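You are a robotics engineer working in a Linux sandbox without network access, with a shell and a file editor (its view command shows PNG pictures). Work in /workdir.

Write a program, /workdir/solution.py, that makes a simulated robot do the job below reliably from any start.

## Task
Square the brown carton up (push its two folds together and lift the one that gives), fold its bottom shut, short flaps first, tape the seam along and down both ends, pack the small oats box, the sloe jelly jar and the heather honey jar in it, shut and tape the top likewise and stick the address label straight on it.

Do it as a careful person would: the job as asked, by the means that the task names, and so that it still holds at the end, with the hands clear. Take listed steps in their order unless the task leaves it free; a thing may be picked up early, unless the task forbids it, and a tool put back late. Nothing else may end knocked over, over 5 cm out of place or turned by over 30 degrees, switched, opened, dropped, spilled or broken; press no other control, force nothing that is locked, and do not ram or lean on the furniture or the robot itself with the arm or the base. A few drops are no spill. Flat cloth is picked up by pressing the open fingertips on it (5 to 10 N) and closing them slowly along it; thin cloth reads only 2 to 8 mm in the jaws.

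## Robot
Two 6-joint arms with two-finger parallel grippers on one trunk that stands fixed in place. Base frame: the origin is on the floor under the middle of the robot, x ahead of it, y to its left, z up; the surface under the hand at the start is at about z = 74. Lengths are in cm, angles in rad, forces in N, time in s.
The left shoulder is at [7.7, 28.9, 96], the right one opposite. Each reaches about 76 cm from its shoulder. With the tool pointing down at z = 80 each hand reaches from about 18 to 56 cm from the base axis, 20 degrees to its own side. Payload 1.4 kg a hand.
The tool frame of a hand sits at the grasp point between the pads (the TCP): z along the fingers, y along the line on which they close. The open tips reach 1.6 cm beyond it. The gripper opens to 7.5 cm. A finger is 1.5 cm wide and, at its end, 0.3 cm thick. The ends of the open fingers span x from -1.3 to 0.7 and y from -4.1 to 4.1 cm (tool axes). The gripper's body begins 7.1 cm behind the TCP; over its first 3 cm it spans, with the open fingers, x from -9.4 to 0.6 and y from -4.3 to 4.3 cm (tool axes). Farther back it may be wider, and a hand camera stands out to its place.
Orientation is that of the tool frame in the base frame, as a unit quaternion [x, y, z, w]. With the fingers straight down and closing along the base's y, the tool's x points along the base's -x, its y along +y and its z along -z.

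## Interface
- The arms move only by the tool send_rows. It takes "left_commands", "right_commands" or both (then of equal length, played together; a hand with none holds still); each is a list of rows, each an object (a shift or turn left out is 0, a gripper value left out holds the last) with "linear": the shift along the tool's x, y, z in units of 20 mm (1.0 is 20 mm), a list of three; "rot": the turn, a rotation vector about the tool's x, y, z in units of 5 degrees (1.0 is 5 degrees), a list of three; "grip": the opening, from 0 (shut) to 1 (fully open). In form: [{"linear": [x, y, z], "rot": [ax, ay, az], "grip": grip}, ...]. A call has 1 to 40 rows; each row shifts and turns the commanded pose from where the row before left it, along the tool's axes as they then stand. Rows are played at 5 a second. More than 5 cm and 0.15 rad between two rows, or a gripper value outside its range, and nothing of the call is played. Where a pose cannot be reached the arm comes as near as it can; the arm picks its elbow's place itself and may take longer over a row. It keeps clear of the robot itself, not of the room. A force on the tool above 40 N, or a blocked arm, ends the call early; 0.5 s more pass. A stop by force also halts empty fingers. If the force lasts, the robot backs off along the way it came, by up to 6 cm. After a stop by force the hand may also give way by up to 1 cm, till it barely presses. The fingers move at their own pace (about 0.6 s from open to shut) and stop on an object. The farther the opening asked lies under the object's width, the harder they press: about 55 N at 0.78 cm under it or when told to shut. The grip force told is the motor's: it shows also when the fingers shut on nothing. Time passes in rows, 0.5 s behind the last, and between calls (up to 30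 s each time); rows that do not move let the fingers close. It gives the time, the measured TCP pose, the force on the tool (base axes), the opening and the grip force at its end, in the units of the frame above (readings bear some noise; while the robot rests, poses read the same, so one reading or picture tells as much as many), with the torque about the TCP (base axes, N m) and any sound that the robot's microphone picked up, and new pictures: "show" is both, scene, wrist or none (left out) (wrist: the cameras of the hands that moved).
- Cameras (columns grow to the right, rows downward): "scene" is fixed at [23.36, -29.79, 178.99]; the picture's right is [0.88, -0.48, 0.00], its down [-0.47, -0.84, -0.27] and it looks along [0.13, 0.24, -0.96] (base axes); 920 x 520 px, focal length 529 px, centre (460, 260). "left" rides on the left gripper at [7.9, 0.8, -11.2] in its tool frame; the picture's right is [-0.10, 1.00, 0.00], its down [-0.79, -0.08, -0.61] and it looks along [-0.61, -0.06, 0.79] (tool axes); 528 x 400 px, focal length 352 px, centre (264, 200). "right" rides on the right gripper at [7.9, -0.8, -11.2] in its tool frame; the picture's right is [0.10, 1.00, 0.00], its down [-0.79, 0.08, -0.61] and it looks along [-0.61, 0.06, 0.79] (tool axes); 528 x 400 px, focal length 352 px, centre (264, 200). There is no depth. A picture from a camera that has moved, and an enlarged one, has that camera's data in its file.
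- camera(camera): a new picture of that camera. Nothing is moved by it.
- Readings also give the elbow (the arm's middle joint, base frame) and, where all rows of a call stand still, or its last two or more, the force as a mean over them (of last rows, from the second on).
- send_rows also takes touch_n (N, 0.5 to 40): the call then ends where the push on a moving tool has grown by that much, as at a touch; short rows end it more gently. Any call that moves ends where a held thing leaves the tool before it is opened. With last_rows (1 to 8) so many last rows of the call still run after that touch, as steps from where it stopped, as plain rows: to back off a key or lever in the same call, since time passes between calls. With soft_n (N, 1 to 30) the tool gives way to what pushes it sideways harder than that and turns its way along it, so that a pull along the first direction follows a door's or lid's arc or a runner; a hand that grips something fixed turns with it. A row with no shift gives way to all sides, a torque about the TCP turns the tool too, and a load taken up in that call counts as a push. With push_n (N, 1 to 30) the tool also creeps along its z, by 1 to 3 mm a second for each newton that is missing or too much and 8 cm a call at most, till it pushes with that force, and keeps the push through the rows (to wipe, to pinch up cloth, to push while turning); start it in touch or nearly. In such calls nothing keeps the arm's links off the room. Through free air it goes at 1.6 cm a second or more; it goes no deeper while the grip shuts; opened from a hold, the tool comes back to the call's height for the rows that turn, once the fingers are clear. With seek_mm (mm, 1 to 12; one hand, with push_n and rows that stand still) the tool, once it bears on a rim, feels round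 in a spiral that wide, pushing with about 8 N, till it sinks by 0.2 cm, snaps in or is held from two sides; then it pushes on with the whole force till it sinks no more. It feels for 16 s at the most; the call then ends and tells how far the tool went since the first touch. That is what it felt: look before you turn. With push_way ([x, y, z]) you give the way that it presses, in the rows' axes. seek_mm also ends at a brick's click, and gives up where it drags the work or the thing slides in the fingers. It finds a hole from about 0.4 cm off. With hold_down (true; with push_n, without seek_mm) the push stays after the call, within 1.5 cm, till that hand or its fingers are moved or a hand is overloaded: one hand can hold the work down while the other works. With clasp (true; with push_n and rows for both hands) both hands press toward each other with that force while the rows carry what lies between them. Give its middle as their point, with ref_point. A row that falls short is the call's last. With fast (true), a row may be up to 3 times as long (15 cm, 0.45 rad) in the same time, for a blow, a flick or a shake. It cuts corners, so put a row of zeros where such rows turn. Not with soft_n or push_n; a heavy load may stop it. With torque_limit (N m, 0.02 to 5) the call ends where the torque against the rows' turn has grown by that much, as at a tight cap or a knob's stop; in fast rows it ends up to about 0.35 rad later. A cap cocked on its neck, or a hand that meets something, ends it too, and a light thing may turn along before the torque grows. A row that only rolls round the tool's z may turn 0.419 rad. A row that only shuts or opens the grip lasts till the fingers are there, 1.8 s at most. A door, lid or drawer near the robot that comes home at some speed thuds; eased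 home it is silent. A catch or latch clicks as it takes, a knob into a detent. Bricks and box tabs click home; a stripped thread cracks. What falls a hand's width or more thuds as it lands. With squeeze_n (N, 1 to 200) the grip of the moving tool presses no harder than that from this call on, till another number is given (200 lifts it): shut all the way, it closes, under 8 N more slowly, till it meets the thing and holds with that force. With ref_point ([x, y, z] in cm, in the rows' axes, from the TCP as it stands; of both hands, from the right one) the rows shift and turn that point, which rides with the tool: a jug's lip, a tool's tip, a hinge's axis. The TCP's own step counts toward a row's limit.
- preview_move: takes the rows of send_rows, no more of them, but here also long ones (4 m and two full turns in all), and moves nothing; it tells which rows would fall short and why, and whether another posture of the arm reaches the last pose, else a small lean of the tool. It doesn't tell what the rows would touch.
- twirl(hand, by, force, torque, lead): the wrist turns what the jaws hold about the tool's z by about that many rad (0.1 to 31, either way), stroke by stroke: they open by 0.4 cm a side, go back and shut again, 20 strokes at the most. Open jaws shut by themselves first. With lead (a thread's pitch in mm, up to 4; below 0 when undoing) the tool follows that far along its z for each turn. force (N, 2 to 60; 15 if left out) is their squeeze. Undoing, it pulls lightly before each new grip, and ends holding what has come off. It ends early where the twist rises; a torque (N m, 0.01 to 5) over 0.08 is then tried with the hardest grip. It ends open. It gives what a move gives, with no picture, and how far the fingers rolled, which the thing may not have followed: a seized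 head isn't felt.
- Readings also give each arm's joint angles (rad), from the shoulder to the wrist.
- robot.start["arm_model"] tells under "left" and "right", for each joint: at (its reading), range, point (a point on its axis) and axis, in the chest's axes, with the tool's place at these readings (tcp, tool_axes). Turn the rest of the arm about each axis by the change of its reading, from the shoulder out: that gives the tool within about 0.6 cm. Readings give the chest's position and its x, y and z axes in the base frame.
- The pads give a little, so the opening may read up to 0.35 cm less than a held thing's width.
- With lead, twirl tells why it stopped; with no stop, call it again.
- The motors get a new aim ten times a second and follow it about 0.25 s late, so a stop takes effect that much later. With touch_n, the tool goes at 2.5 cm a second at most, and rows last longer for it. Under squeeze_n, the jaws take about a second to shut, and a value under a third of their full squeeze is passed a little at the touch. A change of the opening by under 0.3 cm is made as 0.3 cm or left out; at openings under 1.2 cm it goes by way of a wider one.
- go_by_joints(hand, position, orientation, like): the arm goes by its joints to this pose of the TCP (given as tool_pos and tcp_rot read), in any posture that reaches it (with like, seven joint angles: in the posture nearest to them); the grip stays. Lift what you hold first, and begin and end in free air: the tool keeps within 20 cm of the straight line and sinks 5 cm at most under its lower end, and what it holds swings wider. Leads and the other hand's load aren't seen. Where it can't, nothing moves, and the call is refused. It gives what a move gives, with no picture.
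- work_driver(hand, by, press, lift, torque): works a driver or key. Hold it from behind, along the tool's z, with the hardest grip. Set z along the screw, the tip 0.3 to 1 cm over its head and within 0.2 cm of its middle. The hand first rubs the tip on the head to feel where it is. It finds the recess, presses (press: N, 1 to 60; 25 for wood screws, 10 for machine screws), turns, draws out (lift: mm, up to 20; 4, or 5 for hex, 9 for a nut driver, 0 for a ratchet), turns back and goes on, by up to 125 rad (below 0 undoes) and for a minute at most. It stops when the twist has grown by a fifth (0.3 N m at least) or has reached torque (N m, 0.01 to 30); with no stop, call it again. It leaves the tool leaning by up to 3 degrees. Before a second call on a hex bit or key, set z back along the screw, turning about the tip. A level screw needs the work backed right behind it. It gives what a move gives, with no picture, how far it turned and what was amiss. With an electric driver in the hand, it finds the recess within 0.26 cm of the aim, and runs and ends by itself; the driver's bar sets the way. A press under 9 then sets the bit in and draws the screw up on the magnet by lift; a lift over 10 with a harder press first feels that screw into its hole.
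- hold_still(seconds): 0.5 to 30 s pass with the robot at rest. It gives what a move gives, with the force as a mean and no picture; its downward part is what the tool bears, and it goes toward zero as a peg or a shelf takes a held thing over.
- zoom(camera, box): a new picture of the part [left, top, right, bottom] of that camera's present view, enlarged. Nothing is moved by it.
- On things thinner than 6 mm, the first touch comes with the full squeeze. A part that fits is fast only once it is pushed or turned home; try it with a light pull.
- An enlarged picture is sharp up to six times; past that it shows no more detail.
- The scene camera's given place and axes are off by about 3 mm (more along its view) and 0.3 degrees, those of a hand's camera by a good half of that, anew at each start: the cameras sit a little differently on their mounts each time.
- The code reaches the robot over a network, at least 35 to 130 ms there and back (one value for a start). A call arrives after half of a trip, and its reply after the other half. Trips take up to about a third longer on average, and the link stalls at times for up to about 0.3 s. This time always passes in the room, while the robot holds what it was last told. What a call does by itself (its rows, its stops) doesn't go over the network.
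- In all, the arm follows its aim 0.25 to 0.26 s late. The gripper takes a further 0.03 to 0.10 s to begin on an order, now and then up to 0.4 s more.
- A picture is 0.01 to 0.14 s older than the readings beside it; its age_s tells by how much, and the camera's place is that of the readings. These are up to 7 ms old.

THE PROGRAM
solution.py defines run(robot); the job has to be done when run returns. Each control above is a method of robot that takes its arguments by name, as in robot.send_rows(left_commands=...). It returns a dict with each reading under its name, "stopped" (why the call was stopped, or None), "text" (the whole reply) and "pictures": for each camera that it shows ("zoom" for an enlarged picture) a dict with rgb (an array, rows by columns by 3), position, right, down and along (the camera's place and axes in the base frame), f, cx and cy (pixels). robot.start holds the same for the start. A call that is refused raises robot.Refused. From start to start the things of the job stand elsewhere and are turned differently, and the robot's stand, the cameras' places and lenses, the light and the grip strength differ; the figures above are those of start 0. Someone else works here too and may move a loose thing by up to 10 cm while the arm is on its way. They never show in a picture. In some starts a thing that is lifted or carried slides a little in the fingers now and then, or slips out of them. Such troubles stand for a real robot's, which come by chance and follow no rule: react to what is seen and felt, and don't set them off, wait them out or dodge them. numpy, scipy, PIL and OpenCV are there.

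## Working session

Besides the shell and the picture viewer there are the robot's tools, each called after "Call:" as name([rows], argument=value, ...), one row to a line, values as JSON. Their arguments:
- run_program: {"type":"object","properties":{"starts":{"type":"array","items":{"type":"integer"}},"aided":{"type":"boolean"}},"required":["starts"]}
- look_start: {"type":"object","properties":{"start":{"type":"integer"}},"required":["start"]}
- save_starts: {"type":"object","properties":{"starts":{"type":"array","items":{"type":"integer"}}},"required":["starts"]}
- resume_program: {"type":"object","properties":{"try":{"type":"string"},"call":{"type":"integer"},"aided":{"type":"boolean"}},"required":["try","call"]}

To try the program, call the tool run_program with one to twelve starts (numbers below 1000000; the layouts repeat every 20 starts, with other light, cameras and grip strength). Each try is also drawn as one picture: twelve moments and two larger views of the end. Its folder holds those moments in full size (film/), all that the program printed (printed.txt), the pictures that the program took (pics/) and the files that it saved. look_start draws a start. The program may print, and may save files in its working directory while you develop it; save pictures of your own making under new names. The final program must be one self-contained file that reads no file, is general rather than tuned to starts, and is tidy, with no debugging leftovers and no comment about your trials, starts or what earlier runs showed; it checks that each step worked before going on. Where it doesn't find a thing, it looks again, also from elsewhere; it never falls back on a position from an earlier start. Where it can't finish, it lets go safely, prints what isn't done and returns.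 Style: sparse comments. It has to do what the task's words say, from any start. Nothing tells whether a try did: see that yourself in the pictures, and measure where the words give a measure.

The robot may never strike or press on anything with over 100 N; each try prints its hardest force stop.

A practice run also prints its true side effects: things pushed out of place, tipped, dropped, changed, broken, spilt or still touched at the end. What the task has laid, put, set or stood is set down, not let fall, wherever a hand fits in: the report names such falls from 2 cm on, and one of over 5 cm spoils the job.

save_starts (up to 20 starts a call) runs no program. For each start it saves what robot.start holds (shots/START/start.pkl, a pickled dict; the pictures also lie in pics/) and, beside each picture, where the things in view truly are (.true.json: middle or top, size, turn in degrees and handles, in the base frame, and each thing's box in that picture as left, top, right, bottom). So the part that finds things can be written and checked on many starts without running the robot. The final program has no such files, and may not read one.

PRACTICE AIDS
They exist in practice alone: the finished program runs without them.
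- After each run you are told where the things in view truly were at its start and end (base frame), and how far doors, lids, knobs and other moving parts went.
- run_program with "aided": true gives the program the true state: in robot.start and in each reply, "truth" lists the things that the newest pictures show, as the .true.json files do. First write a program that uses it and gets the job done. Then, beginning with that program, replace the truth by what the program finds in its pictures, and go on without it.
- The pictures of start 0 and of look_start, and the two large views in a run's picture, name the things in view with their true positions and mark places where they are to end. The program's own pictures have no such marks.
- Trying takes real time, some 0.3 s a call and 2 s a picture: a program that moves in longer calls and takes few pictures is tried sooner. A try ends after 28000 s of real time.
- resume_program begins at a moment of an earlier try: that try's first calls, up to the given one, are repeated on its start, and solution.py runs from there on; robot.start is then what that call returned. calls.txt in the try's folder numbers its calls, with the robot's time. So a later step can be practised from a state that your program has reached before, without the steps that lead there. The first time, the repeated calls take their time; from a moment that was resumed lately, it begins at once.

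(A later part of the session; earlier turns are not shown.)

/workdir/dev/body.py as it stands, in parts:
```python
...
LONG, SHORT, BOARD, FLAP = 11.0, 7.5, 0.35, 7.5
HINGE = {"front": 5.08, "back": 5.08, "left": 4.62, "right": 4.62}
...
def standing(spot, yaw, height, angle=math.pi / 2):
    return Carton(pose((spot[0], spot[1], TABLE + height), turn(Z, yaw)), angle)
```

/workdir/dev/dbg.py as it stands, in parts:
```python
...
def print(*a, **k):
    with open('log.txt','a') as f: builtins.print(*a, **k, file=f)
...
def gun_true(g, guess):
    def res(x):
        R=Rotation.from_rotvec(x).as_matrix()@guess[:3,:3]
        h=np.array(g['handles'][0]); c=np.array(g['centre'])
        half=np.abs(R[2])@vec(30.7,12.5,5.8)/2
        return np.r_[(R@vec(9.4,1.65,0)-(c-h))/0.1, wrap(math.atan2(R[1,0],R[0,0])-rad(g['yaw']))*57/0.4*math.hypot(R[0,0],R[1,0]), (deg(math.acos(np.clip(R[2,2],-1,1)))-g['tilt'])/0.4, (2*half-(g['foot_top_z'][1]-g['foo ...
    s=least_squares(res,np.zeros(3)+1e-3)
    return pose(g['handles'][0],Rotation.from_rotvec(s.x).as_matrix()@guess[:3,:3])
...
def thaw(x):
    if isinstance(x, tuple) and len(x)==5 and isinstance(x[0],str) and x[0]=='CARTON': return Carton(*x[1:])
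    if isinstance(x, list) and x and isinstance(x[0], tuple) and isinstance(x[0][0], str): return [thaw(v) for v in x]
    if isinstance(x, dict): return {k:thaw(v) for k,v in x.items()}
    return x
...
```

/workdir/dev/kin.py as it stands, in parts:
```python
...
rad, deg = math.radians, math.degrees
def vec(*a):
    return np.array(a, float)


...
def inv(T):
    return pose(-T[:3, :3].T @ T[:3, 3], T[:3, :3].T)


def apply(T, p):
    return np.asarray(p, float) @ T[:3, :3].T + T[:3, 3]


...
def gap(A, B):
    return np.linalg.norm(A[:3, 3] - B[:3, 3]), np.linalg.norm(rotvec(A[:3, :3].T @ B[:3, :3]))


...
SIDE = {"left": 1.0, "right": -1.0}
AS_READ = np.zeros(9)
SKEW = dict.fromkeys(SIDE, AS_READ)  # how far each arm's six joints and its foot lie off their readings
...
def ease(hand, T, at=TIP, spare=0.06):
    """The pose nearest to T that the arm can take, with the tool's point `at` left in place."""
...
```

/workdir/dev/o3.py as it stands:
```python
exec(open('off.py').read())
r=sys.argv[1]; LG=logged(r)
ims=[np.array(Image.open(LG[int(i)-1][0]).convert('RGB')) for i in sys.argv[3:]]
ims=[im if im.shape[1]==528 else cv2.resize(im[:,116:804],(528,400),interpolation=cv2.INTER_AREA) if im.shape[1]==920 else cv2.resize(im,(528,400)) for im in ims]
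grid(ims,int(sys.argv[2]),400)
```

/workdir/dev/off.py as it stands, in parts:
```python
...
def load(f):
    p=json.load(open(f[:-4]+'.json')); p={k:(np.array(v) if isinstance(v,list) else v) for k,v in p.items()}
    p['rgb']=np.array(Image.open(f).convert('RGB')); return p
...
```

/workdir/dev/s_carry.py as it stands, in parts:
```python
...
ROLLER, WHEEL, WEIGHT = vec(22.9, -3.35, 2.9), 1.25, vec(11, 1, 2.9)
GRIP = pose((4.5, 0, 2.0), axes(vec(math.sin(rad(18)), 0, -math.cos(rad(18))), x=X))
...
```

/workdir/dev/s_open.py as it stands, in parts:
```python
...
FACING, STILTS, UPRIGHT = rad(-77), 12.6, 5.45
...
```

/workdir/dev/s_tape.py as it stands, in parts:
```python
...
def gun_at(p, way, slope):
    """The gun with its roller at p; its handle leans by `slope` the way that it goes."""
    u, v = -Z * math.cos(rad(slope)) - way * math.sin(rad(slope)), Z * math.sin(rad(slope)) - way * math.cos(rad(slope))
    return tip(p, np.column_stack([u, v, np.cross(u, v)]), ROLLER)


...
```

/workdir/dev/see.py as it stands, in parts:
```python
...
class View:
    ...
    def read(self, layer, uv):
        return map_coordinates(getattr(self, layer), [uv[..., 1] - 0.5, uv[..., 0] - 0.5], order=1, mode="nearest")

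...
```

```bash
cd /workdir/dev; cat > t12.py <<'E'
exec(open('off.py').read())
for d in sorted(glob.glob('/workdir/runs/14[03]_start*')):
    if not os.path.exists(d+'/log.pkl'): continue
    L=pickle.load(open(d+'/log.pkl','rb')); out=[]; seen=set()
    for l in L:
        g=[t for t in l['truth'] if t['name']=='red tape gun']
        if g and g[0]['centre'][2]>84 and l['last']['time']//3 not in seen and l['carton']:
            seen.add(l['last']['time']//3)
            est=l['right']@inv(GRIP); G=gun_true(g[0],est); c=thaw(l['carton'])
            sl=lambda G: deg(math.asin(G[:3,0]@c.a))
            rl=lambda G: deg(math.asin(G[:3,0]@c.b))
            yw=lambda G: deg(math.asin(G[:3,2]@c.a))
            if G[2,0]<-0.8: out.append(f'{sl(est):.0f}/{sl(G):.0f} r{rl(est):.0f}/{rl(G):.0f} y{yw(est):.0f}/{yw(G):.0f}')
    print(d[-7:],' | '.join(out[:5]))
E
python3 t12.py
```

```text
start80 -8/-8 r1/2 y-1/-3 | -8/-7 r1/2 y-1/1 | -8/-7 r1/5 y0/-1 | -8/-8 r1/6 y0/-2
start81 -8/-9 r0/2 y-1/-3 | -7/-8 r1/2 y1/2
start82 
start84 -8/-8 r0/7 y-1/-1 | -8/-8 r1/2 y-1/-1 | -8/-8 r1/4 y-1/-3 | -8/-8 r1/2 y-1/-1
start86 -7/-7 r2/2 y0/1 | -7/-7 r1/2 y0/1 | -7/-7 r1/2 y0/-0 | -10/-10 r5/5 y-1/1 | -9/-9 r5/5 y-1/-1
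start87 
start89 -8/-8 r1/1 y-1/-0 | -8/-8 r1/1 y-1/-1 | -11/-11 r3/4 y-2/-0 | -11/-10 r4/4 y-1/-0
start90 -8/-8 r1/4 y0/2 | -8/-8 r1/3 y0/-1 | -8/-8 r1/3 y-0/-0 | -8/-8 r1/3 y0/-0
start91 -8/-6 r4/5 y-2/-1 | -8/-5 r4/5 y-2/-2 | -9/-6 r6/8 y-2/-2 | -9/-6 r7/8 y-3/-4 | -9/-6 r7/8 y-2/-7
start92 
start94 -8/-6 r1/2 y-0/1 | -8/-7 r1/0 y-1/0 | -9/-7 r0/0 y-0/-2 | -8/-6 r1/1 y-1/-1
start96 -8/-7 r1/1 y-0/0 | -8/-7 r0/1 y-0/-1
tart101 -8/-8 r0/1 y-1/-1 | -8/-8 r0/4 y-1/-0
tart102 -8/-7 r0/3 y-0/-0 | -8/-6 r0/3 y-0/-0 | -8/-6 r1/3 y-1/-1 | -8/-6 r1/3 y0/0
tart103 -7/-7 r1/1 y0/1 | -8/-7 r1/-0 y-1/1 | -8/-7 r1/0 y-0/1 | -8/-7 r2/1 y-0/1
tart105 -8/-8 r1/1 y0/-1 | -8/-8 r1/2 y-0/1 | -8/-7 r1/1 y0/1 | -8/-7 r1/1 y-0/1
tart107 -7/-7 r1/3 y0/1 | -7/-7 r1/3 y1/2 | -8/-7 r2/3 y-1/1 | -8/-7 r2/3 y-1/-1
tart108 -8/-8 r1/6 y-0/-1 | -8/-8 r0/5 y-1/-4 | -8/-8 r0/5 y-1/-2 | -8/-8 r0/5 y-1/-2
tart112 -11/-9 r7/11 y-3/-6 | -10/-10 r7/11 y-3/-3 | -9/-7 r8/11 y-2/-5 | -10/-9 r7/11 y-3/-4 | -11/-9 r7/12 y-3/-5
tart113 
tart115 
tart116 -9/-8 r-0/9 y-1/-3 | -8/-7 r1/4 y-1/-2 | -8/-7 r1/6 y-1/-1
tart117 -8/-7 r0/1 y-1/-1 | -8/-7 r1/2 y-1/-3 | -10/-9 r4/4 y-1/-2
tart119 -8/-8 r0/2 y-0/0 | -8/-8 r0/1 y-1/-2 | -8/-8 r1/1 y-0/-1 | -8/-8 r0/1 y-1/-0
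```

```bash
cd /workdir/dev; cat > t13.py <<'E'
exec(open('off.py').read())
SKEW.update(dict.fromkeys(SIDE,AS_READ))
def dev(c):
    top,end=HINGE["front"]+BOARD+WHEEL,LONG+BOARD+WHEEL
    roller=apply(inv(GRIP),ROLLER); out=[]
    for a,u,s in ((end,0,-8),(end,top,-6),(4,top,5),(-8,top,5)):
        T=gun_at(c.o+a*c.a+u*c.u,-c.a,s)@GRIP
        E=ease('right',T,roller); out.append(deg(gap(E,T)[1]))
    return out
for h in (STILTS,UPRIGHT):
  for x,y in ((35,-13),(38,-13),(41.5,-13),(44,-13),(38,-18),(38,-8)):
    print(h,x,y,' | '.join(' '.join(f'{v:.0f}' for v in dev(standing(vec(x,y),rad(k),h))) for k in (-98,-92,-86,-80,-74,-68,-62,-56)))
E
python3 t13.py; grep -n "def ease" -A22 kin.py; sed -n 1,207p s_open.py
```

```text
12.6 35 -13 0 0 0 0 | 0 0 0 0 | 0 0 0 0 | 0 0 0 0 | 0 0 0 0 | 0 0 0 0 | 0 0 0 0 | 0 0 0 0
12.6 38 -13 0 0 0 0 | 0 0 0 0 | 0 0 0 0 | 0 0 0 0 | 0 0 0 0 | 0 0 0 0 | 0 0 0 0 | 0 0 0 0
12.6 41.5 -13 0 0 0 0 | 0 0 0 0 | 0 0 0 0 | 0 0 0 0 | 0 0 0 0 | 0 0 0 0 | 0 0 0 0 | 0 0 0 0
12.6 44 -13 0 0 0 0 | 0 0 0 0 | 0 0 0 0 | 0 0 0 0 | 0 0 0 0 | 0 0 0 0 | 0 0 0 0 | 0 0 0 0
12.6 38 -18 0 0 0 0 | 0 0 0 0 | 0 0 0 0 | 0 0 0 0 | 0 0 0 0 | 0 0 0 0 | 0 0 0 0 | 0 0 0 0
12.6 38 -8 0 0 0 0 | 0 0 0 0 | 0 0 0 0 | 0 0 0 0 | 0 0 0 0 | 0 0 0 0 | 0 0 0 0 | 0 0 0 0
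5.45 35 -13 0 0 0 0 | 0 0 0 0 | 0 0 0 0 | 0 0 0 0 | 0 0 0 0 | 0 0 0 0 | 0 0 0 0 | 0 0 0 0
5.45 38 -13 0 0 0 0 | 0 0 0 0 | 0 0 0 0 | 0 0 0 0 | 0 0 0 0 | 0 0 0 0 | 0 0 0 0 | 0 0 0 0
5.45 41.5 -13 0 0 0 0 | 0 0 0 0 | 0 0 0 0 | 0 0 0 0 | 0 0 0 0 | 0 0 0 0 | 0 0 0 0 | 0 0 0 0
5.45 44 -13 0 0 0 0 | 0 0 0 0 | 0 0 0 0 | 0 0 0 0 | 0 0 0 0 | 0 0 0 0 | 0 0 0 0 | 0 0 0 0
5.45 38 -18 0 0 0 0 | 0 0 0 0 | 0 0 0 0 | 0 0 0 0 | 0 0 0 0 | 0 0 0 0 | 0 0 0 0 | 0 0 0 0
5.45 38 -8 0 0 0 0 | 0 0 0 0 | 0 0 0 0 | 0 0 0 0 | 0 0 0 0 | 0 0 0 0 | 0 0 0 0 | 0 0 0 0
123:def ease(hand, T, at=TIP, spare=0.06):
124-    """The pose nearest to T that the arm can take, with the tool's point `at` left in place."""
125-    q, room = solve(hand, T)
126-    if room >= spare:
127-        return T
128-    low, high = LOW + spare, HIGH - spare
129-    low[2] = 0.62
130-
131-    def miss(q):
132-        A = chain(hand, q)[0]
133-        return np.r_[apply(A, at) - apply(T, at), 0.5 * rotvec(A[:3, :3].T @ T[:3, :3])]
134-    return chain(hand, least_squares(miss, np.clip(q, low + 1e-3, high - 1e-3), bounds=(low, high)).x)[0]


# ---------------------------------------------------------------- squaring the carton up

FACING, STILTS, UPRIGHT = rad(-77), 12.6, 5.45
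NOTCHES = 0.74, 0.86, 0.62, 0.98, 0.7, 0.55, 0.8, 1.1
SHUT = dict.fromkeys(SIDE, 0)


def folds(flat):
    e, n = level(flat.a)
    front = flat.wall("front")[0] * [1, 1, 0] + TABLE * Z
    return front - LONG * e, front + (LONG + 2 * SHORT) * e, e, n


def swung(P, e, angle):
    """The right hand's pose once the fold that it pushes at P has swung up to this angle."""
    rise = lambda a: (2 * SHORT - min(1.5, (a - 2) / 40)) * (e * math.cos(rad(a)) + Z * math.sin(rad(a)))
    return tip(apply(P, TIP) + rise(angle) - rise(2), turn(np.cross(Z, e), rad(min(angle / 4, 12))) @ P[:3, :3])


def opening_hands(flat, blocks, edge):
    """The room and the first pose of each hand, whose fingertips have to rest on the table."""
    A, C, e, n = folds(flat)
    lefts, rights = [], []
    for aside, s, lean in itertools.product((0, -3.3, 3.3), (-1, 1), (0.5, 0.36)):
        cost = abs(aside) / 8 + 2 * (0.5 - lean)
        L, R = (tip(p + aside * n + 0.5 * Z, axes(k * lean * e - Z, x=s * n)) for p, k in ((A - 2 * e, 1), (C + 2.5 * e, -1)))
        lefts.append((cost + max(0, edge + 2 - apply(L, TIP)[0]), [L, pose(1.5 * e) @ L, backed(L, 0, 6)]))
        rights.append((cost + max(0, edge + 2 - apply(R, TIP)[0]), [R, pose(-2.5 * e) @ swung(R, e, 55), pose(-2.5 * e) @ swung(R, e, 108)]))
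    found = pick("left", lefts, blocks, 3.5, opening=0.5), pick("right", rights, blocks, 3.5, opening=1.5)
    return min(room - cost for room, (cost, _) in found), *(way[0] for _, (_, way) in found)


def best_place(carton, needs, effort):
    """Of the places to lay the carton, the one where the least of these measures of room is greatest."""
    here, angle, yaw = carton.wall("front")[0][:2], carton.angle, azimuth(carton.a)
    places = [(0.0, *here, yaw)]
    for x, y, k in itertools.product(np.arange(28, 58, 2.5), np.arange(-32.5, 1, 2.5), np.radians(np.arange(-108, -53, 9))):
        places.append((effort + math.dist(here, (x, y)) / 30 + abs(wrap(k - yaw)), x, y, k))
    best = -99.0, carton
    for cost, x, y, k in sorted(places):
        room, place = 2.1, lying((x, y), k, angle) if cost else carton
        if room - cost <= best[0]:
            break
        for need in needs:
            if room - cost > best[0]:
                room = min(room, (found := need(place)), 1.05 + 0.3 * found)
        if room - cost > best[0]:
            best = room - cost, place
    print('   place', round(best[0], 1), best[1].wall('front')[0][:2], round(deg(azimuth(best[1].a))), best[1] is carton)  #D
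    return best[1]


def laid(carton):
    return on_table((*carton.wall("front")[0][:2], azimuth(carton.a)))


def raising(carton, goal, tilt, roll, slant):
    """Poses and openings of the right hand as it takes the upper flap and stands the carton up on its far end."""
    a, n = level(carton.a)
    edge = carton.wall("back")[0] + (HINGE["back"] + FLAP) * carton.u + BOARD / 2 * Z + 1 * a
    length, high = HINGE["back"] + FLAP + STILTS, edge[2] - TABLE
    start = edge + length * n - high * Z
    end = goal.wall("front")[0] * [1, 1, 0] + TABLE * Z + (start - carton.wall("front")[0]) @ a * goal.a
    spin, peak = wrap(azimuth(goal.a) - azimuth(a)), deg(math.atan2(length - 4, high))

    def grasp(s, up, pitch, opening, deep=4.0, off=0.0, lift=0.0):
        a, n = level(turn(Z, s * spin) @ carton.a)
        up, pitch = rad(up), rad(pitch)
        at = start + s * (end - start) + (high * math.sin(up) - length * math.cos(up)) * n + (length * math.sin(up) + high * math.cos(up) + lift) * Z
        z, over = n * math.cos(pitch) - Z * math.sin(pitch), n * math.sin(pitch) + Z * math.cos(pitch)
        return tip(at + deep * z + (opening / 2 - off) * over, axes(z - math.tan(rad(slant)) * a, y=roll * over))
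    openings = [min(OPENING, 4 * math.tan(rad(tilt * k)) + 0.9) for k in (1, 0.75, 0.5, 0.25, 0)]
    reach = [grasp(0, 0, tilt, OPENING, deep, 2.3) for deep in (-2.5, 1)]
    scoop = [grasp(0, tilt * k / 4, tilt, w) for k, w in enumerate(openings)]
    peak = max(peak, tilt + 2)
    lift = [grasp(0.1, peak, peak, 0, lift=1), grasp(1, peak, peak, 0, lift=1), grasp(1, peak + 4, peak + 2, 0, lift=-0.5),
            grasp(1, 76, 70, 0, lift=-0.5), grasp(1, 90, 80, 0, lift=-0.3)]
    return reach, scoop, lift


def raising_hand(carton, goal, blocks):
    variants = []
    for tilt, roll, slant in itertools.product((45, 55), (1, -1), (0, 20, -20)):
        plan = raising(carton, goal, tilt, roll, slant)
        variants.append(((tilt - 45) / 30 + abs(slant) / 60, plan[0] + plan[1][::4] + plan[2][:2], plan))
    return pick("right", variants, blocks, opening=6.0)


class Opener(Seer):
    def fixed(self):
        return self.around(*GOODS)

    def site(self, x, y, suits=lambda place: True):
        """The nearest place where the carton has room to stand and turn."""
        grid = sorted(itertools.product(np.arange(self.edge + 8.5, 52, 0.5), np.arange(-38, 1, 0.5)), key=lambda p: math.dist(p, (x, y)))
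        roomy = lambda p: clearance(vec((*p, TABLE + 6, 15.5), (*p, TABLE + 20, 15.5)), self.fixed()) > 0
        return vec(*next((p for p in grid if roomy(p) and suits(p)), grid[0]))

    def lying_room(self, place, blocks):
        """The robot's stand juts out over the table, low enough to stop the rising flaps."""
        return min(clearance(place.cloud(), blocks), clearance(place.cloud(), [STAND]) + 0.5, place.wall("front")[0][0] - self.edge - 6)

    def flat_spot(self, blocks, effort=1.1):
        """Where the flat carton leaves the hands room to open it."""
        return best_place(self.carton, [lambda c: self.lying_room(c, blocks) + 0.5, lambda c: opening_hands(c, blocks, self.edge)[0]], effort)

    def raising_spot(self, tube, hands):
        """Where to these hands can take the opened carton, so that it can be stood up."""
        blocks, goal = self.around(), standing(self.bench, FACING, STILTS, tube.angle)
        carrying = lambda c: min(margin(h, laid(c) @ inv(laid(tube)) @ T, blocks) for h, way in hands.items() for T in way)
        return best_place(tube, [lambda c: self.lying_room(c, blocks), carrying, lambda c: raising_hand(c, goal, blocks)[0]], 0.6)

    def slide(self, hand, way, press, mend=0.0):
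        """Fingertips pressed on a thing draw it along."""
        pull = 0.4 * press * (way[-1] - way[0])[:3, 3] / max(2, gap(way[0], way[-1])[0])
        self.go(hand, [backed(way[0], 0, 1), pushing(hand, way[0], -0.6 * press * Z)], speed=4)
        way = [backed(T, 0, max(0, -self.miss(hand, way[0])[2])) for T in way]
        show(self, 'pressed', (hand,))  #D
        self.go(hand, [pushing(hand, T, pull - press * Z) for T in way], speed=6)
        show(self, 'slid', (hand,))  #D
        self.shift(hand, np.clip(self.miss(hand, way[-1]), -mend, mend) * [1, 1, 0], speed=7)
        self.go(hand, [pushing(hand, self.at(hand), -2 * Z), ease(hand, backed(self.at(hand), 0, 5))], speed=8)

    def drag(self, goal):
        start, end = laid(self.carton), laid(goal)
        places = [blend(start, pose(1.3 * unit(end[:3, 3] - start[:3, 3] + 1e-6)) @ end, s) for s in np.linspace(0, 1, 5)]
        variants = [(math.hypot(along - 7.5, aside) / 6 + abs(tilt) / 60, [T @ tip((along, aside, 1), turn(Z, rad(k)) @ turn(Y, rad(tilt)) @ DOWN) for T in places])
                    for along in (7.5, 4, 11) for aside in (0, -3.5, 3.5) for k in range(0, 360, 45) for tilt in (0, 15, -15, -30, -42)]
        room, (_, way) = pick("right", variants, self.around(), enough=4, opening=OPENING)
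        print('   drag', round(room, 1), way[0][:3,2].round(2), goal.wall('front')[0][:2], round(deg(azimuth(goal.a))))  #D
        self.park("left")
        self.approach(right=backed(way[0], 0, 4), grips={"right": OPENING})
        self.slide("right", way, 8, mend=2.0)
        self.carton = goal
        self.park()
        self.look(loose=3.0, bend=0.01)

    def push_open(self, notch):
        """On each hand one fingertip rests on the table, which sets the other one's corner at the height of the notch in its fold.
        Both push, and the right one lifts."""
        A, C, e, n = folds(self.carton)
        _, L, R = opening_hands(self.carton, self.around(), self.edge)
        gauge = lambda T, height: height / abs(T[2, 1]) - 0.65
        self.approach(left=backed(L, 0, 5), right=backed(R, 0, 5), grips={"left": gauge(L, 0.35), "right": gauge(R, notch)}, squeeze_n=200)
        self.move(left=[backed(L, 0, 0.8), pushing("left", backed(L, 0, -0.3), -4 * Z)], right=[backed(R, 0, 0.8), pushing("right", backed(R, 0, -0.3), -4 * Z)], speed=4)
        along = lambda hand: apply(self.at(hand), TIP) @ e
        span = lambda: along("right") - along("left")
        L, R = (pose(way * e + (self.at(h)[2, 3] - T[2, 3]) * Z) @ T for h, T, way in (("left", L, 1.5), ("right", R, -2.2)))
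        show(self, 'table')  #D
        for force in (3, 7):
            self.move(left=pushing("left", L, force * e - (3 + force) * Z), right=pushing("right", R, -force * e - 4 * Z), speed=5)
            L, R = (pose((along(h) - apply(T, TIP) @ e) * e) @ T for h, T in (("left", L), ("right", R)))
            print('   touch', round(span(), 1), apply(self.at('right'), TIP), apply(self.at('left'), TIP))  #D
        before, low = span(), self.at("right")[2, 3]

        def press(steps, moves=None):
            line = lambda a: unit(2 * LONG * e + 2 * SHORT * (e * math.cos(rad(a)) + Z * math.sin(rad(a))))
            steps = list(zip(steps, moves or [np.eye(4)] * len(steps)))
            self.move(left=[pushing("left", D @ L, D[:3, :3] @ (F * e - (F - 1 if F < 5 else 4 + 0.6 * F) * Z)) for (a, F), D in steps], speed=7,
                      right=[pushing("right", D @ swung(R, e, a), -F * D[:3, :3] @ line(a)) for (a, F), D in steps])
            print('   open', round(before - span(), 1), apply(self.at('right'), TIP), apply(self.at('left'), TIP))  #D
        press([(0, 11), (4, 16), (10, 21), (18, 21), (28, 16), (42, 11)])
        tube, moved = lying(apply(L, TIP) + (LONG + 0.5) * e + ((A - apply(L, TIP)) @ n) * n, azimuth(e), rad(42)), np.eye(4)
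        rise = self.at("right")[2, 3] - low
        if rise > 4.5 and math.hypot(2 * SHORT - before + span(), rise) > 13.2:
            press([(55, 8), (68, 5.5), (90, 4), (108, 3)])
            goal = self.raising_spot(tube, {"left": [L, backed(L, 3, 3)], "right": [swung(R, e, 108)]})
            moves = [blend(laid(tube), laid(goal), s) @ inv(laid(tube)) for s in np.linspace(0, 1, 6)]
            if goal is not tube:
                press([(105, 3.2)] * 6, moves)
            tube, moved = goal, moves[-1]
        P, e = self.at("right"), tube.a
        self.move(left=[moved @ backed(L, 1, 1.5), moved @ backed(L, 3, 5)], right=[ease("right", pose(d * e + up * Z) @ P) for d, up in ((7, 2.5), (15, 3))], speed=10)
        self.carton = tube
        self.park()
        self.look(*(lying(tube.wall("front")[0], azimuth(e), rad(a)) for a in (42, 20, 2, 65)), loose=3.0, shear=0.2, bend=0.02)

    def stand_up(self, goal):
        """The jaws close lightly while the flap turns into line with them, or the carton would slide away."""
        before = self.carton
        room, (_, _, (reach, scoop, lift)) = raising_hand(before, goal, self.around())
        print('   stand room', round(room, 1))  #D
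        self.park("left", clear=np.vstack([goal.cloud(), *(balls("right", T) for T in reach + lift)]))
        self.approach(right=reach[0], grips={"right": OPENING})
        self.go("right", [reach[1], scoop[0]], speed=8)
        if PEEK: self.peek()  #D
        self.jaws("right", 0, squeeze_n=6)
        self.go("right", scoop[1:], speed=5)
        self.nip("right")
        show(self, 'pinch', ('right',))  #D
        self.maybe = [goal, before]
        self.go("right", [ease("right", T) for T in lift], speed=8)
        self.carton = goal
        self.let_go("right", opening=5)
        self.park("right")

    def nip(self, *hands):
        self.play({h: [self.aim[h]] * 3 for h in hands}, dict.fromkeys(hands, 0), squeeze_n=25)
        if not all(0.12 < self.width(h) < 0.9 for h in hands):
            print('   ! pinch width', [self.width(h) for h in hands])  #D
            raise Amiss("the fingers do not hold one flap")

    def let_go(self, *hands, opening=3.0):
        self.play({h: [self.at(h)] * 2 for h in hands}, dict.fromkeys(hands, opening))
        self.move(**{h: ease(h, backed(self.aim[h], 4.5)) for h in hands}, speed=10)
```

```bash
cd /workdir/dev; cut -c1-190 ../runs/143_start115/log.txt | sed -n 4,75p
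```

```text
-- ck 1 call 23 real 55
== prepare () t37
   look#19 slr [0.75] d0.07 o[ 53.4 -32.8  74.6] yaw-75 th2 err[0.9 0.3] 0 th-1 flaps 0 0 0 -0 / 0 0 -0 0
   sites [ 38. -13.] [38. -6.] 29.5 36.0
   place 0.3 [ 40.5 -15. ] -81 False
   move sloe [37.6  -3.98 -0.  ] [34.5  20.   -0.35]
   take sloe 2.0
   found sloe k0 0.71 true[37.  -4.3 77.1] yaw-154.0 tilt0 err[0.6 0.4] -0
   [52.4] gripped | l [37.4 -3.2 78.9] e[ 0.1 -0.1  0.3] r0.6 F[ 1 -2  0] w5.00
   in hand sloe [-0.55 -0.04 -0.2 ] [ 0.  -0.1  0. ] 0.73
   found sloe k0 0.70 true[34.1 20.1 77.1] yaw-98.0 tilt0 err[-0.  -0.1] -0
   move honey [56.29 -8.08  0.  ] [44.5 17.5  0. ]
   take honey 2.0
   found honey k1 0.51 true[55.6 -8.4 77.1] yaw-164.0 tilt0 err[0.6 0.3] -0
   [75.5] gripped | l [55.4 -7.6 78.6] e[ 0.1 -0.3  0.3] r0.3 F[-3  1  0] w5.00
   in hand honey [0. 0. 0.] [0. 0. 0.] 0.0
   found honey k1 0.40 true[43.5 17.7 77.1] yaw-134.0 tilt0 err[0.7 0.4] -0
-- ck 2 call 71 real 123
== open_up () t88
   look#35 sr [0.68] d0.09 o[ 53.4 -32.8  74.6] yaw-74 th2 err[0.8 0.1] 0 th-1 flaps 0 0 0 -0 / 0 0 -0 -0
   place 0.3 [ 40.5 -15. ] -81 False
   drag 4 [ 0.  0. -1.] [ 40.5 -15. ] -81
   look#38 slr [0.65] d0.07 o[ 53.4 -32.8  74.6] yaw-75 th2 err[0.6 0.2] 0 th-3 flaps 0 0 0 -0 / 0 1 -0 -0
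   [99.2] pressed | r [ 54.1 -32.4  77.3] e[0.7 0.3 2.4] r2.3 F[3 0 8] w7.49
   [103.5] slid | r [ 40.6 -21.9  77.2] e[ 3.4 -0.6  1.6] r6.1 F[ 5 -3  9] w7.46
   look#41 slr [0.48] d0.10 o[ 40.8 -22.8  74.6] yaw-84 th2 err[0.6 0.4] 0 th1 flaps 0 0 0 -0 / -0 0 0 0
   place 2.0 [ 40.66 -14.99] -84 True
   look#44 slr [0.78] d0.09 o[ 40.9 -22.8  74.6] yaw-84 th2 err[0.7 0.1] 0 th0 flaps 0 0 0 -0 / -0 0 -0 0
   [118.2] table | l [38.3 -0.7 74.9] e[ 0.1 -0.4  0.9] r1.1 F[ 0 -1  1] w0.00 | r [ 43.9 -44.1  76.3] e[ 0.3 -0.   1.7] r1.2 F[-4  1  6] w1.50
   touch 41.7 [ 44.07 -42.91  74.78] [38.36 -1.55 73.35]
   touch 39.7 [ 43.57 -40.89  74.91] [38.38 -1.47 73.36]
   open 4.9 [ 42.77 -36.15  82.58] [38.32 -1.6  73.36]
   look#47 slr [0.33 0.49 0.54 0.17] d0.17 o[ 40.2 -19.7  75. ] yaw-87 th5 err[0.4 0.3] 0 th-5 flaps 0 0 0 -0 / -0 -0 0 0
== open_up () t130
   look#50 slr [0.51] d0.16 o[ 40.2 -19.7  75. ] yaw-86 th5 err[0.4 0.3] 0 th-5 flaps 0 0 0 -0 / -0 -0 0 0
   place 2.0 [ 40.21 -11.92] -87 True
   place 2.0 [ 40.21 -11.92] -87 True
   look#53 slr [0.7] d0.12 o[ 40.2 -19.7  75. ] yaw-87 th5 err[0.8 0.3] 1 th-2 flaps 0 0 0 -0 / -0 -0 0 0
   [135.8] table | l [35.4  2.3 74.9] e[ 0.  -0.3  0.6] r0.7 F[0 0 2] w0.00 | r [ 42.  -41.4  76.3] e[0.4 0.1 1.8] r1.4 F[-1  0  5] w1.19
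   touch 40.9 [ 42.2  -39.28  74.87] [35.42  1.32 73.27]
   touch 38.5 [ 41.3  -36.81  74.99] [35.47  1.39 73.3 ]
   open 5.5 [ 41.47 -31.34  83.21] [35.4   1.31 73.29]
   look#56 slr [0.4  0.54 0.54 0.25] d0.09 o[ 40.6 -16.9  75.6] yaw-88 th10 err[0.6 0.4] 0 th1 flaps 0 0 0 -0 / -0 0 0 0
== open_up () t148
   look#59 slr [0.53] d0.09 o[ 40.6 -16.9  75.6] yaw-88 th10 err[0.6 0.5] 0 th1 flaps 0 0 0 -0 / -0 0 0 0
   place 1.9 [40.88 -9.05] -88 True
   place 1.9 [40.88 -9.05] -88 True
   look#62 slr [0.74] d0.11 o[ 40.6 -16.9  75.6] yaw-88 th10 err[0.7 0.3] 0 th-0 flaps 0 0 0 -0 / -0 0 0 0
   [154.2] table | l [36.2  5.  75. ] e[ 0.  -0.4  0.6] r0.8 F[ 0 -1  0] w0.00 | r [ 42.1 -38.5  76.1] e[0.2 0.2 1.6] r1.0 F[-1  1  6] w0.80
   touch 39.4 [ 42.39 -36.25  74.76] [36.41  2.98 73.27]
   touch 37.3 [ 41.88 -34.09  74.9 ] [36.4   2.97 73.28]
   open 7.7 [ 40.82 -26.53  83.37] [36.39  2.86 73.3 ]
   look#65 slr [0.56 0.56 0.56 0.26] d0.10 o[ 40.5 -15.   75.8] yaw-88 th11 err[0.6 0.4] 0 th1 flaps 0 0 0 -0 / -0 0 0 0
== open_up () t166
   look#68 slr [0.56] d0.10 o[ 40.5 -15.   75.8] yaw-88 th11 err[0.6 0.4] 0 th1 flaps 0 0 0 -0 / -0 0 0 0
   place 1.6 [40.83 -7.23] -88 True
   place 1.6 [40.83 -7.23] -88 True
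   look#71 slr [0.7] d0.10 o[ 40.5 -15.   75.8] yaw-88 th11 err[0.6 0.2] 0 th3 flaps 0 0 0 -0 / -0 0 -0 0
   [171.8] table | l [36.4  6.6 75.3] e[ 0.1 -0.3  0.7] r0.8 F[2 0 1] w0.38 | r [ 42.2 -36.7  76.3] e[0.5 0.2 1.7] r1.5 F[-1  0  6] w1.50
   touch 39.4 [ 42.49 -34.5   74.89] [36.71  4.67 73.41]
   touch 37.4 [ 41.9  -32.6   75.03] [36.68  4.61 73.42]
   open 7.5 [ 40.51 -25.2   83.44] [36.63  4.52 73.42]
   look#74 slr [0.57 0.58 0.58 0.26] d0.12 o[ 39.4 -13.9  76. ] yaw-87 th12 err[0.5 0.3] 1 th2 flaps 0 0 0 -0 / 0 0 0 0
== open_up () t183
   look#77 slr [0.59] d0.12 o[ 39.4 -13.9  76. ] yaw-87 th12 err[0.5 0.4] 1 th2 flaps 0 0 0 -0 / 0 0 0 0
   place 1.4 [39.63 -6.28] -88 True
   place 1.4 [39.63 -6.28] -88 True
   look#80 slr [0.75] d0.12 o[ 39.4 -13.9  76. ] yaw-87 th13 err[0.5 0.2] 1 th3 flaps 0 0 0 -0 / -0 0 0 0
   [189.6] table | l [38.4  7.7 75.3] e[ 0.  -0.3  0.7] r1.0 F[-1  0  2] w0.38 | r [ 41.  -35.8  76.1] e[0.5 0.1 1.5] r1.2 F[ 1 -1  6] w0.80
   touch 38.9 [ 41.16 -32.74  74.76] [38.68  6.1  73.43]
   touch 36.6 [ 40.46 -30.52  74.85] [38.66  6.08 73.43]
   open 7.7 [ 39.37 -22.91  83.51] [38.62  5.98 73.45]
```

```bash
cd /workdir/dev; cut -c1-150 ../runs/143_start115/log.txt | sed -n 76,112p | grep -v "look#.*th[0-9] err\|place"; echo; for r in ../runs/14[03]_start*; do echo -n "${r: -7} "; grep -A200 "^-- ck 2 " $r/log.txt | sed '/^-- ck 3/q' | awk '/table \|/{printf "[%s ", $0~/w0.00 \| r/?"L0":"L+"; match($0,/w[0-9.]+$/); printf "%s ", substr($0,RSTART,RLENGTH)} /touch/{t=$0; gsub(/[\[\]]/," ",t); split(t,a," "); sp=a[2]; zr=a[5]; zl=a[8]} /  open /{t=$0; gsub(/[\[\]]/," ",t); split(t,a," "); if(!o){printf "sp%s zr%.1f zl%.1f d%s up%.1f] ", sp,zr,zl,a[2],a[5]-zr}; o=1} /== open_up/{o=0}'; echo; done | cut -c1-330
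```

```text
   look#83 slr [0.59 0.6  0.6  0.29] d0.11 o[ 39.1 -12.3  76.3] yaw-89 th15 err[0.5 0.4] 1 th2 flaps 0 0 0 -1 / 0 0 0 0
== open_up () t201
   look#86 slr [0.59] d0.11 o[ 39.1 -12.3  76.3] yaw-89 th15 err[0.5 0.4] 1 th2 flaps 0 0 0 -1 / 0 0 0 0
   drag 4 [ 0.  0. -1.] [38.  -7.5] -90
   look#89 slr [0.57] d0.12 o[ 39.1 -12.3  76.3] yaw-89 th15 err[0.6 0.5] 0 th2 flaps 0 0 0 -1 / 0 0 0 0
   [210.4] pressed | r [ 39.7 -12.   77.3] e[1.  0.8 1.9] r2.6 F[ 0 -2  9] w7.49
   [212.3] slid | r [ 37.1 -15.9  77.2] e[3.  2.6 1.8] r7.8 F[4 4 9] w7.49
   [228.9] table | l [36.5  5.6 75.3] e[ 0.1 -0.2  0.8] r0.8 F[-2  0  1] w0.38 | r [ 37. -38.  76.] e[0.3 0.2 1.3] r1.3 F[-1  0  8] w0.56
   touch 39.9 [ 37.39 -36.18  74.65] [36.65  3.76 73.43]
   touch 37.8 [ 36.73 -34.1   74.7 ] [36.65  3.73 73.46]
   open 5.2 [ 37.03 -28.98  83.16] [36.62  3.66 73.45]
== open_up () t240
   [246.1] table | l [36.7  6.9 75.3] e[-0.  -0.3  0.7] r0.9 F[0 0 0] w0.38 | r [ 36.6 -36.6  76.2] e[0.4 0.2 1.4] r1.2 F[-2  0  7] w1.15
   touch 38.9 [ 37.13 -34.36  74.77] [36.94  4.61 73.44]
   touch 37.1 [ 36.53 -32.62  75.04] [36.97  4.45 73.48]
   open 7.1 [ 35.88 -25.7   83.7 ] [36.93  4.28 73.46]
   look#107 slr [0.39 0.55 0.47 0.26] d0.13 o[ 36.3 -14.1  75.8] yaw-92 th11 err[0.5 0.3] 1 th2 flaps 0 0 0 -0 / 0 0 0 0
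== open_up () t257
   look#110 slr [0.57] d0.13 o[ 36.3 -14.1  75.8] yaw-92 th11 err[0.5 0.3] 1 th2 flaps 0 0 0 -0 / 0 0 0 0
   look#113 slr [0.75] d0.12 o[ 36.3 -14.1  75.8] yaw-92 th11 err[0.5 0.2] 1 th3 flaps 0 0 0 -0 / 0 0 0 0
   [263.6] table | l [37.3  7.6 75.3] e[ 0.2 -0.2  0.7] r0.8 F[-1  2  1] w0.38 | r [ 35.8 -36.   76.3] e[0.3 0.1 1.5] r1.4 F[-2  0  8] w1.78
   touch 38.7 [ 36.14 -32.98  74.9 ] [37.6   5.73 73.44]
   touch 37.3 [ 35.85 -31.64  75.07] [37.57  5.61 73.4 ]
   open 7.1 [ 35.26 -24.63  83.74] [37.53  5.5  73.45]
   look#116 slr [0.54 0.55 0.49 0.26] d0.12 o[ 36.  -12.9  75.8] yaw-93 th11 err[0.5 0.4] 1 th2 flaps 0 0 0 -0 / 0 -0 0 0
FAILED it did not work

start80 [L0 w0.98 sp38.3 zr74.5 zl73.6 d3.6 up7.8] 
start81 [L+ w1.56 sp38.7 zr75.0 zl74.0 d3.7 up7.5] 
start82 
start84 [L+ w1.50 sp38.5 zr74.1 zl74.2 d2.9 up7.7] 
start86 [L0 w1.50 sp37.7 zr74.4 zl73.8 d1.8 up6.4] 
start87 [L0 w1.48 sp38.4 zr74.7 zl73.8 d1.6 up5.9] [L0 w1.17 sp38.5 zr75.0 zl73.7 d7.4 up9.4] [L+ w0.75 sp38.5 zr74.8 zl73.8 d0.4 up-0.1] [L+ w1.59 sp36.8 zr74.8 zl74.6 d0.1 up0.2] [L+ w0.94 [L0 w0.49 sp38.0 zr75.0 zl73.7 d1.7 up5.6] [L0 w1.69 sp38.5 zr75.0 zl73.8 d1.7 up5.8] [L0 w2.60 sp38.8 zr74.9 zl73.8 d10.1 up9.9] 
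start89 [L0 w1.53 sp37.7 zr73.8 zl74.1 d3.9 up8.6] 
start90 [L+ w1.01 sp36.8 zr74.9 zl73.6 d1.6 up5.6] 
start91 [L0 w1.57 sp38.0 zr74.0 zl73.6 d3.3 up7.3] 
start92 [L0 w1.48 sp37.7 zr74.3 zl73.7 d3.4 up7.8] 
start94 [L0 w1.03 sp37.9 zr74.3 zl73.8 d2.9 up7.5] 
start96 [L0 w1.48 sp37.9 zr74.4 zl73.9 d2.8 up7.3] 
tart101 [L+ w1.56 sp39.6 zr74.5 zl73.8 d9.6 up6.2] [L+ w1.91 sp39.3 zr74.5 zl73.8 d4.0 up7.9] 
tart102 [L+ w1.47 sp37.8 zr74.7 zl73.7 d2.8 up7.7] 
tart103 [L0 w1.51 sp39.3 zr74.1 zl73.5 d4.3 up7.6] [L+ w1.19 sp38.6 zr74.3 zl73.6 d5.3 up8.1] [L+ w0.79 sp38.7 zr74.1 zl73.6 d7.9 up8.6] [L0 w2.27 sp39.4 zr74.2 zl73.5 d4.6 up8.1] [L+ w0.94 sp38.6 zr74.2 zl73.7 d7.2 up8.1] [L+ w0.50 sp38.8 zr74.1 zl73.6 d7.1 up8.3] [L0 w1.73 sp38.5 zr74.3 zl73.6 d3.7 up8.0] 
tart105 [L0 w1.49 sp37.9 zr74.2 zl73.9 d3.5 up8.5] 
tart107 [L+ w0.99 sp37.9 zr74.6 zl73.9 d2.9 up7.8] 
tart108 [L0 w1.55 sp37.9 zr74.5 zl73.3 d3.2 up8.0] 
tart112 [L0 w1.55 sp37.4 zr74.8 zl73.5 d2.0 up5.7] 
tart113 
tart115 [L0 w1.50 sp39.7 zr74.9 zl73.4 d4.9 up7.7] [L0 w1.19 sp38.5 zr75.0 zl73.3 d5.5 up8.2] [L0 w0.80 sp37.3 zr74.9 zl73.3 d7.7 up8.5] [L+ w1.50 sp37.4 zr75.0 zl73.4 d7.5 up8.4] [L+ w0.80 sp36.6 zr74.8 zl73.4 d7.7 up8.7] [L+ w0.56 sp37.8 zr74.7 zl73.5 d5.2 up8.5] [L+ w1.15 sp37.1 zr75.0 zl73.5 d7.1 up8.7] [L+ w1.78 sp37.3 zr75
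tart116 [L0 w1.52 sp38.0 zr74.2 zl74.0 d2.9 up7.7] 
tart117 [L+ w0.99 sp37.9 zr74.6 zl73.9 d3.1 up8.0] 
tart119 [L0 w0.93 sp38.1 zr74.5 zl73.8 d3.8 up7.9] 
```

```bash
cd /workdir/dev; python3 o3.py 143_start115 3 42 43 44 45 46 47
```

```text
(no output)
```

View /workdir/pics/z.jpg

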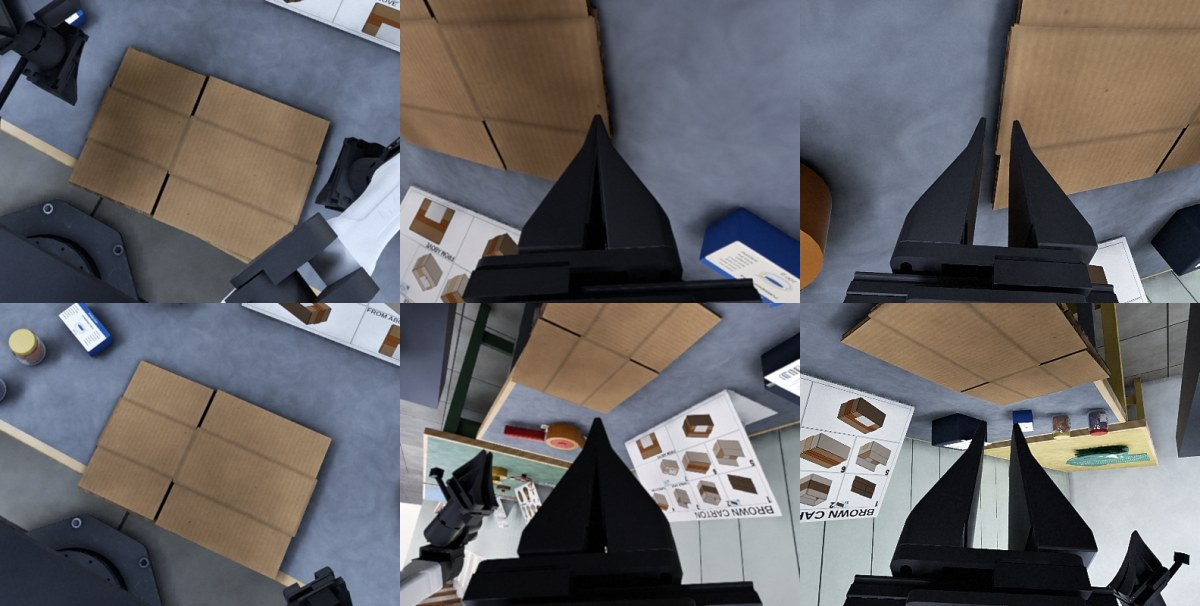

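```bash
cd /workdir/runs; for r in 140_start87 143_start101 143_start103; do echo $r; grep -A200 "^-- ck 2 " $r/log.txt | sed '/^-- ck 3/q' | grep -A1 "^   open " | grep -v "^--" | sed 's/err.*//; s/look#.* o\[/o[/' | cut -c1-70 | paste - - ; done; grep -l "^   open " 1[123]*/log.txt | while read f; do grep -A1 "^   open " $f | grep -B1 "look#" | grep -v "^--" | sed 's/err.*//; s/look#.* o\[/o[/' | paste - - | awk -v f=${f:0:12} '$2<12{print f,$0}' | grep -v "th[2-9][0-9]" ; done | cut -c1-130 | tail -24
```

```text
140_start87
   open 1.6 [ 22.82 -43.    80.58] [32.2  -7.45 73.78]	   open 20.1 [ 27.7  -25.72  86.83] [32.71 -8.16 73.95]
   place 0.4 [ 40.5 -22.5] -90 False	   open 21.3 [ 40.49 -30.01  87.03] [ 40.03 -12.11  74.14]
   o[ 28.  -27.7  74.7] yaw-112 th3 	   open 7.4 [ 23.16 -37.78  84.37] [34.52 -8.84 73.77]
   o[ 28.7 -26.3  74.7] yaw-111 th2 	   open 0.4 [ 21.61 -42.91  74.7 ] [35.12 -7.34 73.81]
   o[ 28.5 -25.3  74.9] yaw-113 th4 	   open 0.1 [ 23.98 -43.45  74.98] [35.12 -8.32 74.43]
   o[ 28.1 -25.9  74.6] yaw-113 th2 	   open 1.7 [ 22.47 -46.78  80.62] [ 31.8  -11.63  73.8 ]
   open 19.5 [ 26.99 -29.72  87.26] [ 32.37 -11.98  73.92]	   place 0.4 [ 40.5 -22.5] -90 False
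   open 21.1 [ 40.71 -30.15  87.55] [ 39.98 -12.17  74.51]	   o[ 27.6 -30.   74.7] yaw-108 th3 
   open 1.7 [ 23.25 -45.98  80.8 ] [ 33.05 -10.46  73.74]	   open 19.7 [ 28.03 -28.92  87.19] [ 33.61 -10.96  73.89]
   place 0.4 [ 40.5 -22.5] -90 False	   open 21.0 [ 40.45 -30.55  87.82] [ 39.83 -11.97  74.44]
   o[ 28.4 -29.   74.7] yaw-108 th3 	   open 10.1 [ 24.16 -39.37  84.85] [ 33.45 -12.21  73.79]
   o[ 28.1 -29.8  74.7] yaw-108 th2 	
143_start101
   open 9.6 [ 39.29 -42.88  80.66] [ 35.59 -12.14  76.86]	   o[ 36.7 -25.4  74.7] yaw-75 th2 
   open 4.0 [ 39.25 -42.    82.4 ] [33.29 -7.2  73.83]	   open 15.0 [ 38.03 -30.81  88.75] [33.3  -6.93 73.88]
   place 0.9 [ 40.5 -20. ] -81 False	   open 13.9 [ 38.24 -31.68  88.68] [33.41 -6.75 73.77]
   o[ 40.2 -24.8  78.7] yaw-84 th35 	
143_start103
   open 4.3 [ 43.97 -29.47  81.67] [38.28  5.07 73.56]	   o[ 41.7 -12.9  74.9] yaw-81 th4 
   open 5.3 [ 43.34 -25.53  82.39] [37.83  7.29 73.63]	   o[ 41.1 -11.3  75.8] yaw-81 th11 
   open 7.9 [ 41.54 -21.74  82.73] [37.35  8.85 73.66]	   o[40.6 -9.3 75.8] yaw-81 th11 
   open 4.6 [ 43.71 -29.13  82.33] [38.02  5.21 73.58]	   o[ 41.4 -12.9  75.3] yaw-82 th7 
   open 7.2 [ 42.01 -23.85  82.35] [37.85  7.28 73.65]	   o[ 41.1 -11.2  75.4] yaw-81 th8 
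   open 7.1 [ 41.64 -22.27  82.38] [37.63  9.11 73.63]	   o[40.7 -9.4 75.5] yaw-81 th9 
   open 3.7 [ 44.12 -29.26  82.23] [38.33  5.02 73.59]	   open 18.7 [ 41.47 -14.35  87.01] [38.45  5.21 73.62]
   place 1.6 [40.52 -6.21] -81 True	
110_start41/    open 9.9 [ 41.68 -39.37  82.36] [ 35.5  -12.64  75.4 ]	   o[ 37.2 -23.8  74.6] yaw-85 th2 
132_start64/    open 6.2 [ 26.62 -40.82  83.32] [33.6  -9.45 73.98]	   o[ 28.2 -28.   74.7] yaw-100 th2 
132_start64/    open 6.3 [ 26.64 -38.35  83.34] [32.58 -6.78 73.98]	   o[ 29.5 -25.8  74.7] yaw-102 th2 
132_start67/    open 6.1 [ 25.4  -36.56  84.1 ] [38.5  -7.83 74.18]	   o[ 32.6 -26.3  74.6] yaw-114 th2 
```

```bash
cd /workdir/dev; grep -A400 "^-- ck 14" ../runs/143_start116/log.txt | cut -c1-150 | head -64
```

```text
-- ck 14 call 624 real 1306
== pack ('honey',) t898
   take honey 1.4
   found honey k1 0.33 true[48.  21.9 77.1] yaw122.0 tilt0 err[0.1 0. ] 0
   [910.8] gripped | l [47.3 22.  79.2] e[-1.2  2.   0.6] r3.7 F[-2  1  2] w5.13
   stow honey 0.7
   in hand honey [-0.44  0.01 -0.09] [ 0.   0.1 -0. ] 0.27
   look#285 slr [0.56] d0.15 o[39.3 -0.1 79.3] yaw-78 th93 err[-0.1 -0.1] 1 th0 flaps -1 1 -26 -28 / 0 0 -26 -26
   short of the floor -0.05 [ 0.05 -0.03  0.05]
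-- ck 15 call 649 real 1343
== shut_short () t928
   look#288 slr [0.69] d0.20 o[39.   0.  79.3] yaw-77 th92 err[-0.1 -0.1] 1 th0 flaps -2 1 -26 -28 / 4 1 -24 -27
   spread 2.0
   pinch front 2.0
   look#291 slr [0.72] d0.12 o[39.   0.  79.3] yaw-77 th92 err[-0.  0.] 1 th-0 flaps -2 1 -26 -28 / 4 1 -25 -28
   look#294 slr [0.5] d0.20 o[38.5  0.8 79.3] yaw-73 th92 err[0.1 0.6] 0 th-0 flaps -6 -3 -26 -28 / 4 -1 -22 -32
   rake left 0.9 0.2
   rake right 1.1 0.2
   look#297 slr [0.52] d0.19 o[38.5  0.8 79.3] yaw-73 th92 err[-0.   0.4] 1 th0 flaps -6 -3 -26 -28 / 4 -2 -22 -31
   lag 0 1.1 0.4 0.7 -0.0 [0. 0.]
   lag 0 0.5 0.2 0.3 0.4 [0. 0.]
   lag 1 0.0 0.5 -0.2 0.7 [0. 0.]
   lag 2 -0.7 -0.0 -0.7 1.0 [0. 0.]
   lag 3 -1.1 -0.7 -1.0 1.0 [0. 0.]
   lag 4 -2.4 -0.7 -0.7 1.0 [0. 0.]
   lag 5 -1.9 -0.8 -0.1 1.0 [0. 0.]
   look#300 slr [0.45] d0.15 o[38.2  1.1 79.3] yaw-74 th93 err[0.2 0.2] 0 th1 flaps -6 -3 93 62 / -6 -1 88 61
-- ck 16 call 684 real 1407
== shut_long () t970
   spin -3 1 1.5
   look#303 slr [0.74] d0.24 o[38.2  1.1 79.3] yaw-74 th93 err[0.2 0.2] 0 th1 flaps -6 -3 93 62 / -6 -1 88 61
   look#306 slr [0.72] d0.13 o[ 41.2 -12.   79.2] yaw-76 th93 err[0.3 0.3] 0 th0 flaps -6 -3 93 62 / -6 -1 88 61
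   look#309 slr [0.65] d0.10 o[ 41.2 -12.1  79.3] yaw-76 th93 err[0.2 0.3] 0 th0 flaps -6 -3 93 62 / -6 -1 88 61
   back 2.0
   front 2.0
   plough 22 -1.7 1.0 [-0.9 -0.4] 0.0
   plough 42 -1.8 1.7 [-0.9 -0.3] 0.0
   plough 22 -3.2 0.6 [-0.9 -0.4] 1.5
   plough 42 -2.7 1.6 [-0.9 -0.4] 1.5
   plough 22 -3.9 0.4 [-0.9 -0.4] 3.0
   plough 42 -2.9 1.5 [-0.9 -0.4] 3.0
   plough 58 -1.3 1.7 [-0.9 -0.4] 3.0
   plough 42 -3.1 1.7 [-1.  -0.4] 4.5
   AMISS the front flap does not go down
== shut_long () t1015
   look#312 slr [0.49 0.5  0.34 0.46 0.46 0.29 0.47 0.47 0.27] d0.12 o[ 42.  -11.3  79.3] yaw-81 th92 err[1.4 0.5] 0 th0 flaps 21 -1 93 88 / 9 14 88 6
   back 2.0
   front 2.0
   plough 22 -2.7 0.3 [-1.6 -0.4] 0.0
   plough 42 -1.9 1.4 [-1.7 -0.3] 0.0
   plough 58 -0.9 1.3 [-1.6 -0.4] 0.0
   plough 74 -0.0 2.6 [-1.3 -0.4] 0.0
   plough 58 -1.7 2.6 [-1.3 -0.4] 1.5
   plough 42 -3.4 2.3 [-1.4 -0.4] 3.0
   plough 22 -4.8 0.9 [-1.4 -0.4] 4.5
   plough 42 -3.4 1.6 [-1.4 -0.4] 4.5
   AMISS the front flap does not go down
== shut_long () t1043
   look#315 slr [0.66 0.46 0.46 0.68 0.47 0.47 0.68 0.46 0.47] d0.09 o[43.8 -9.8 79.2] yaw-92 th92 err[0.1 0.1] 0 th0 flaps 22 -0 93 88 / 94 1 88 47
   back 2.0
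   front 2.0
   plough 74 -4.5 0.7 [-1.2 -0.1] 0.0
   plough 90 -3.8 1.0 [-1. -0.] 0.0
   plough 91 -3.8 1.0 [-0.5  0.2] 0.0
```

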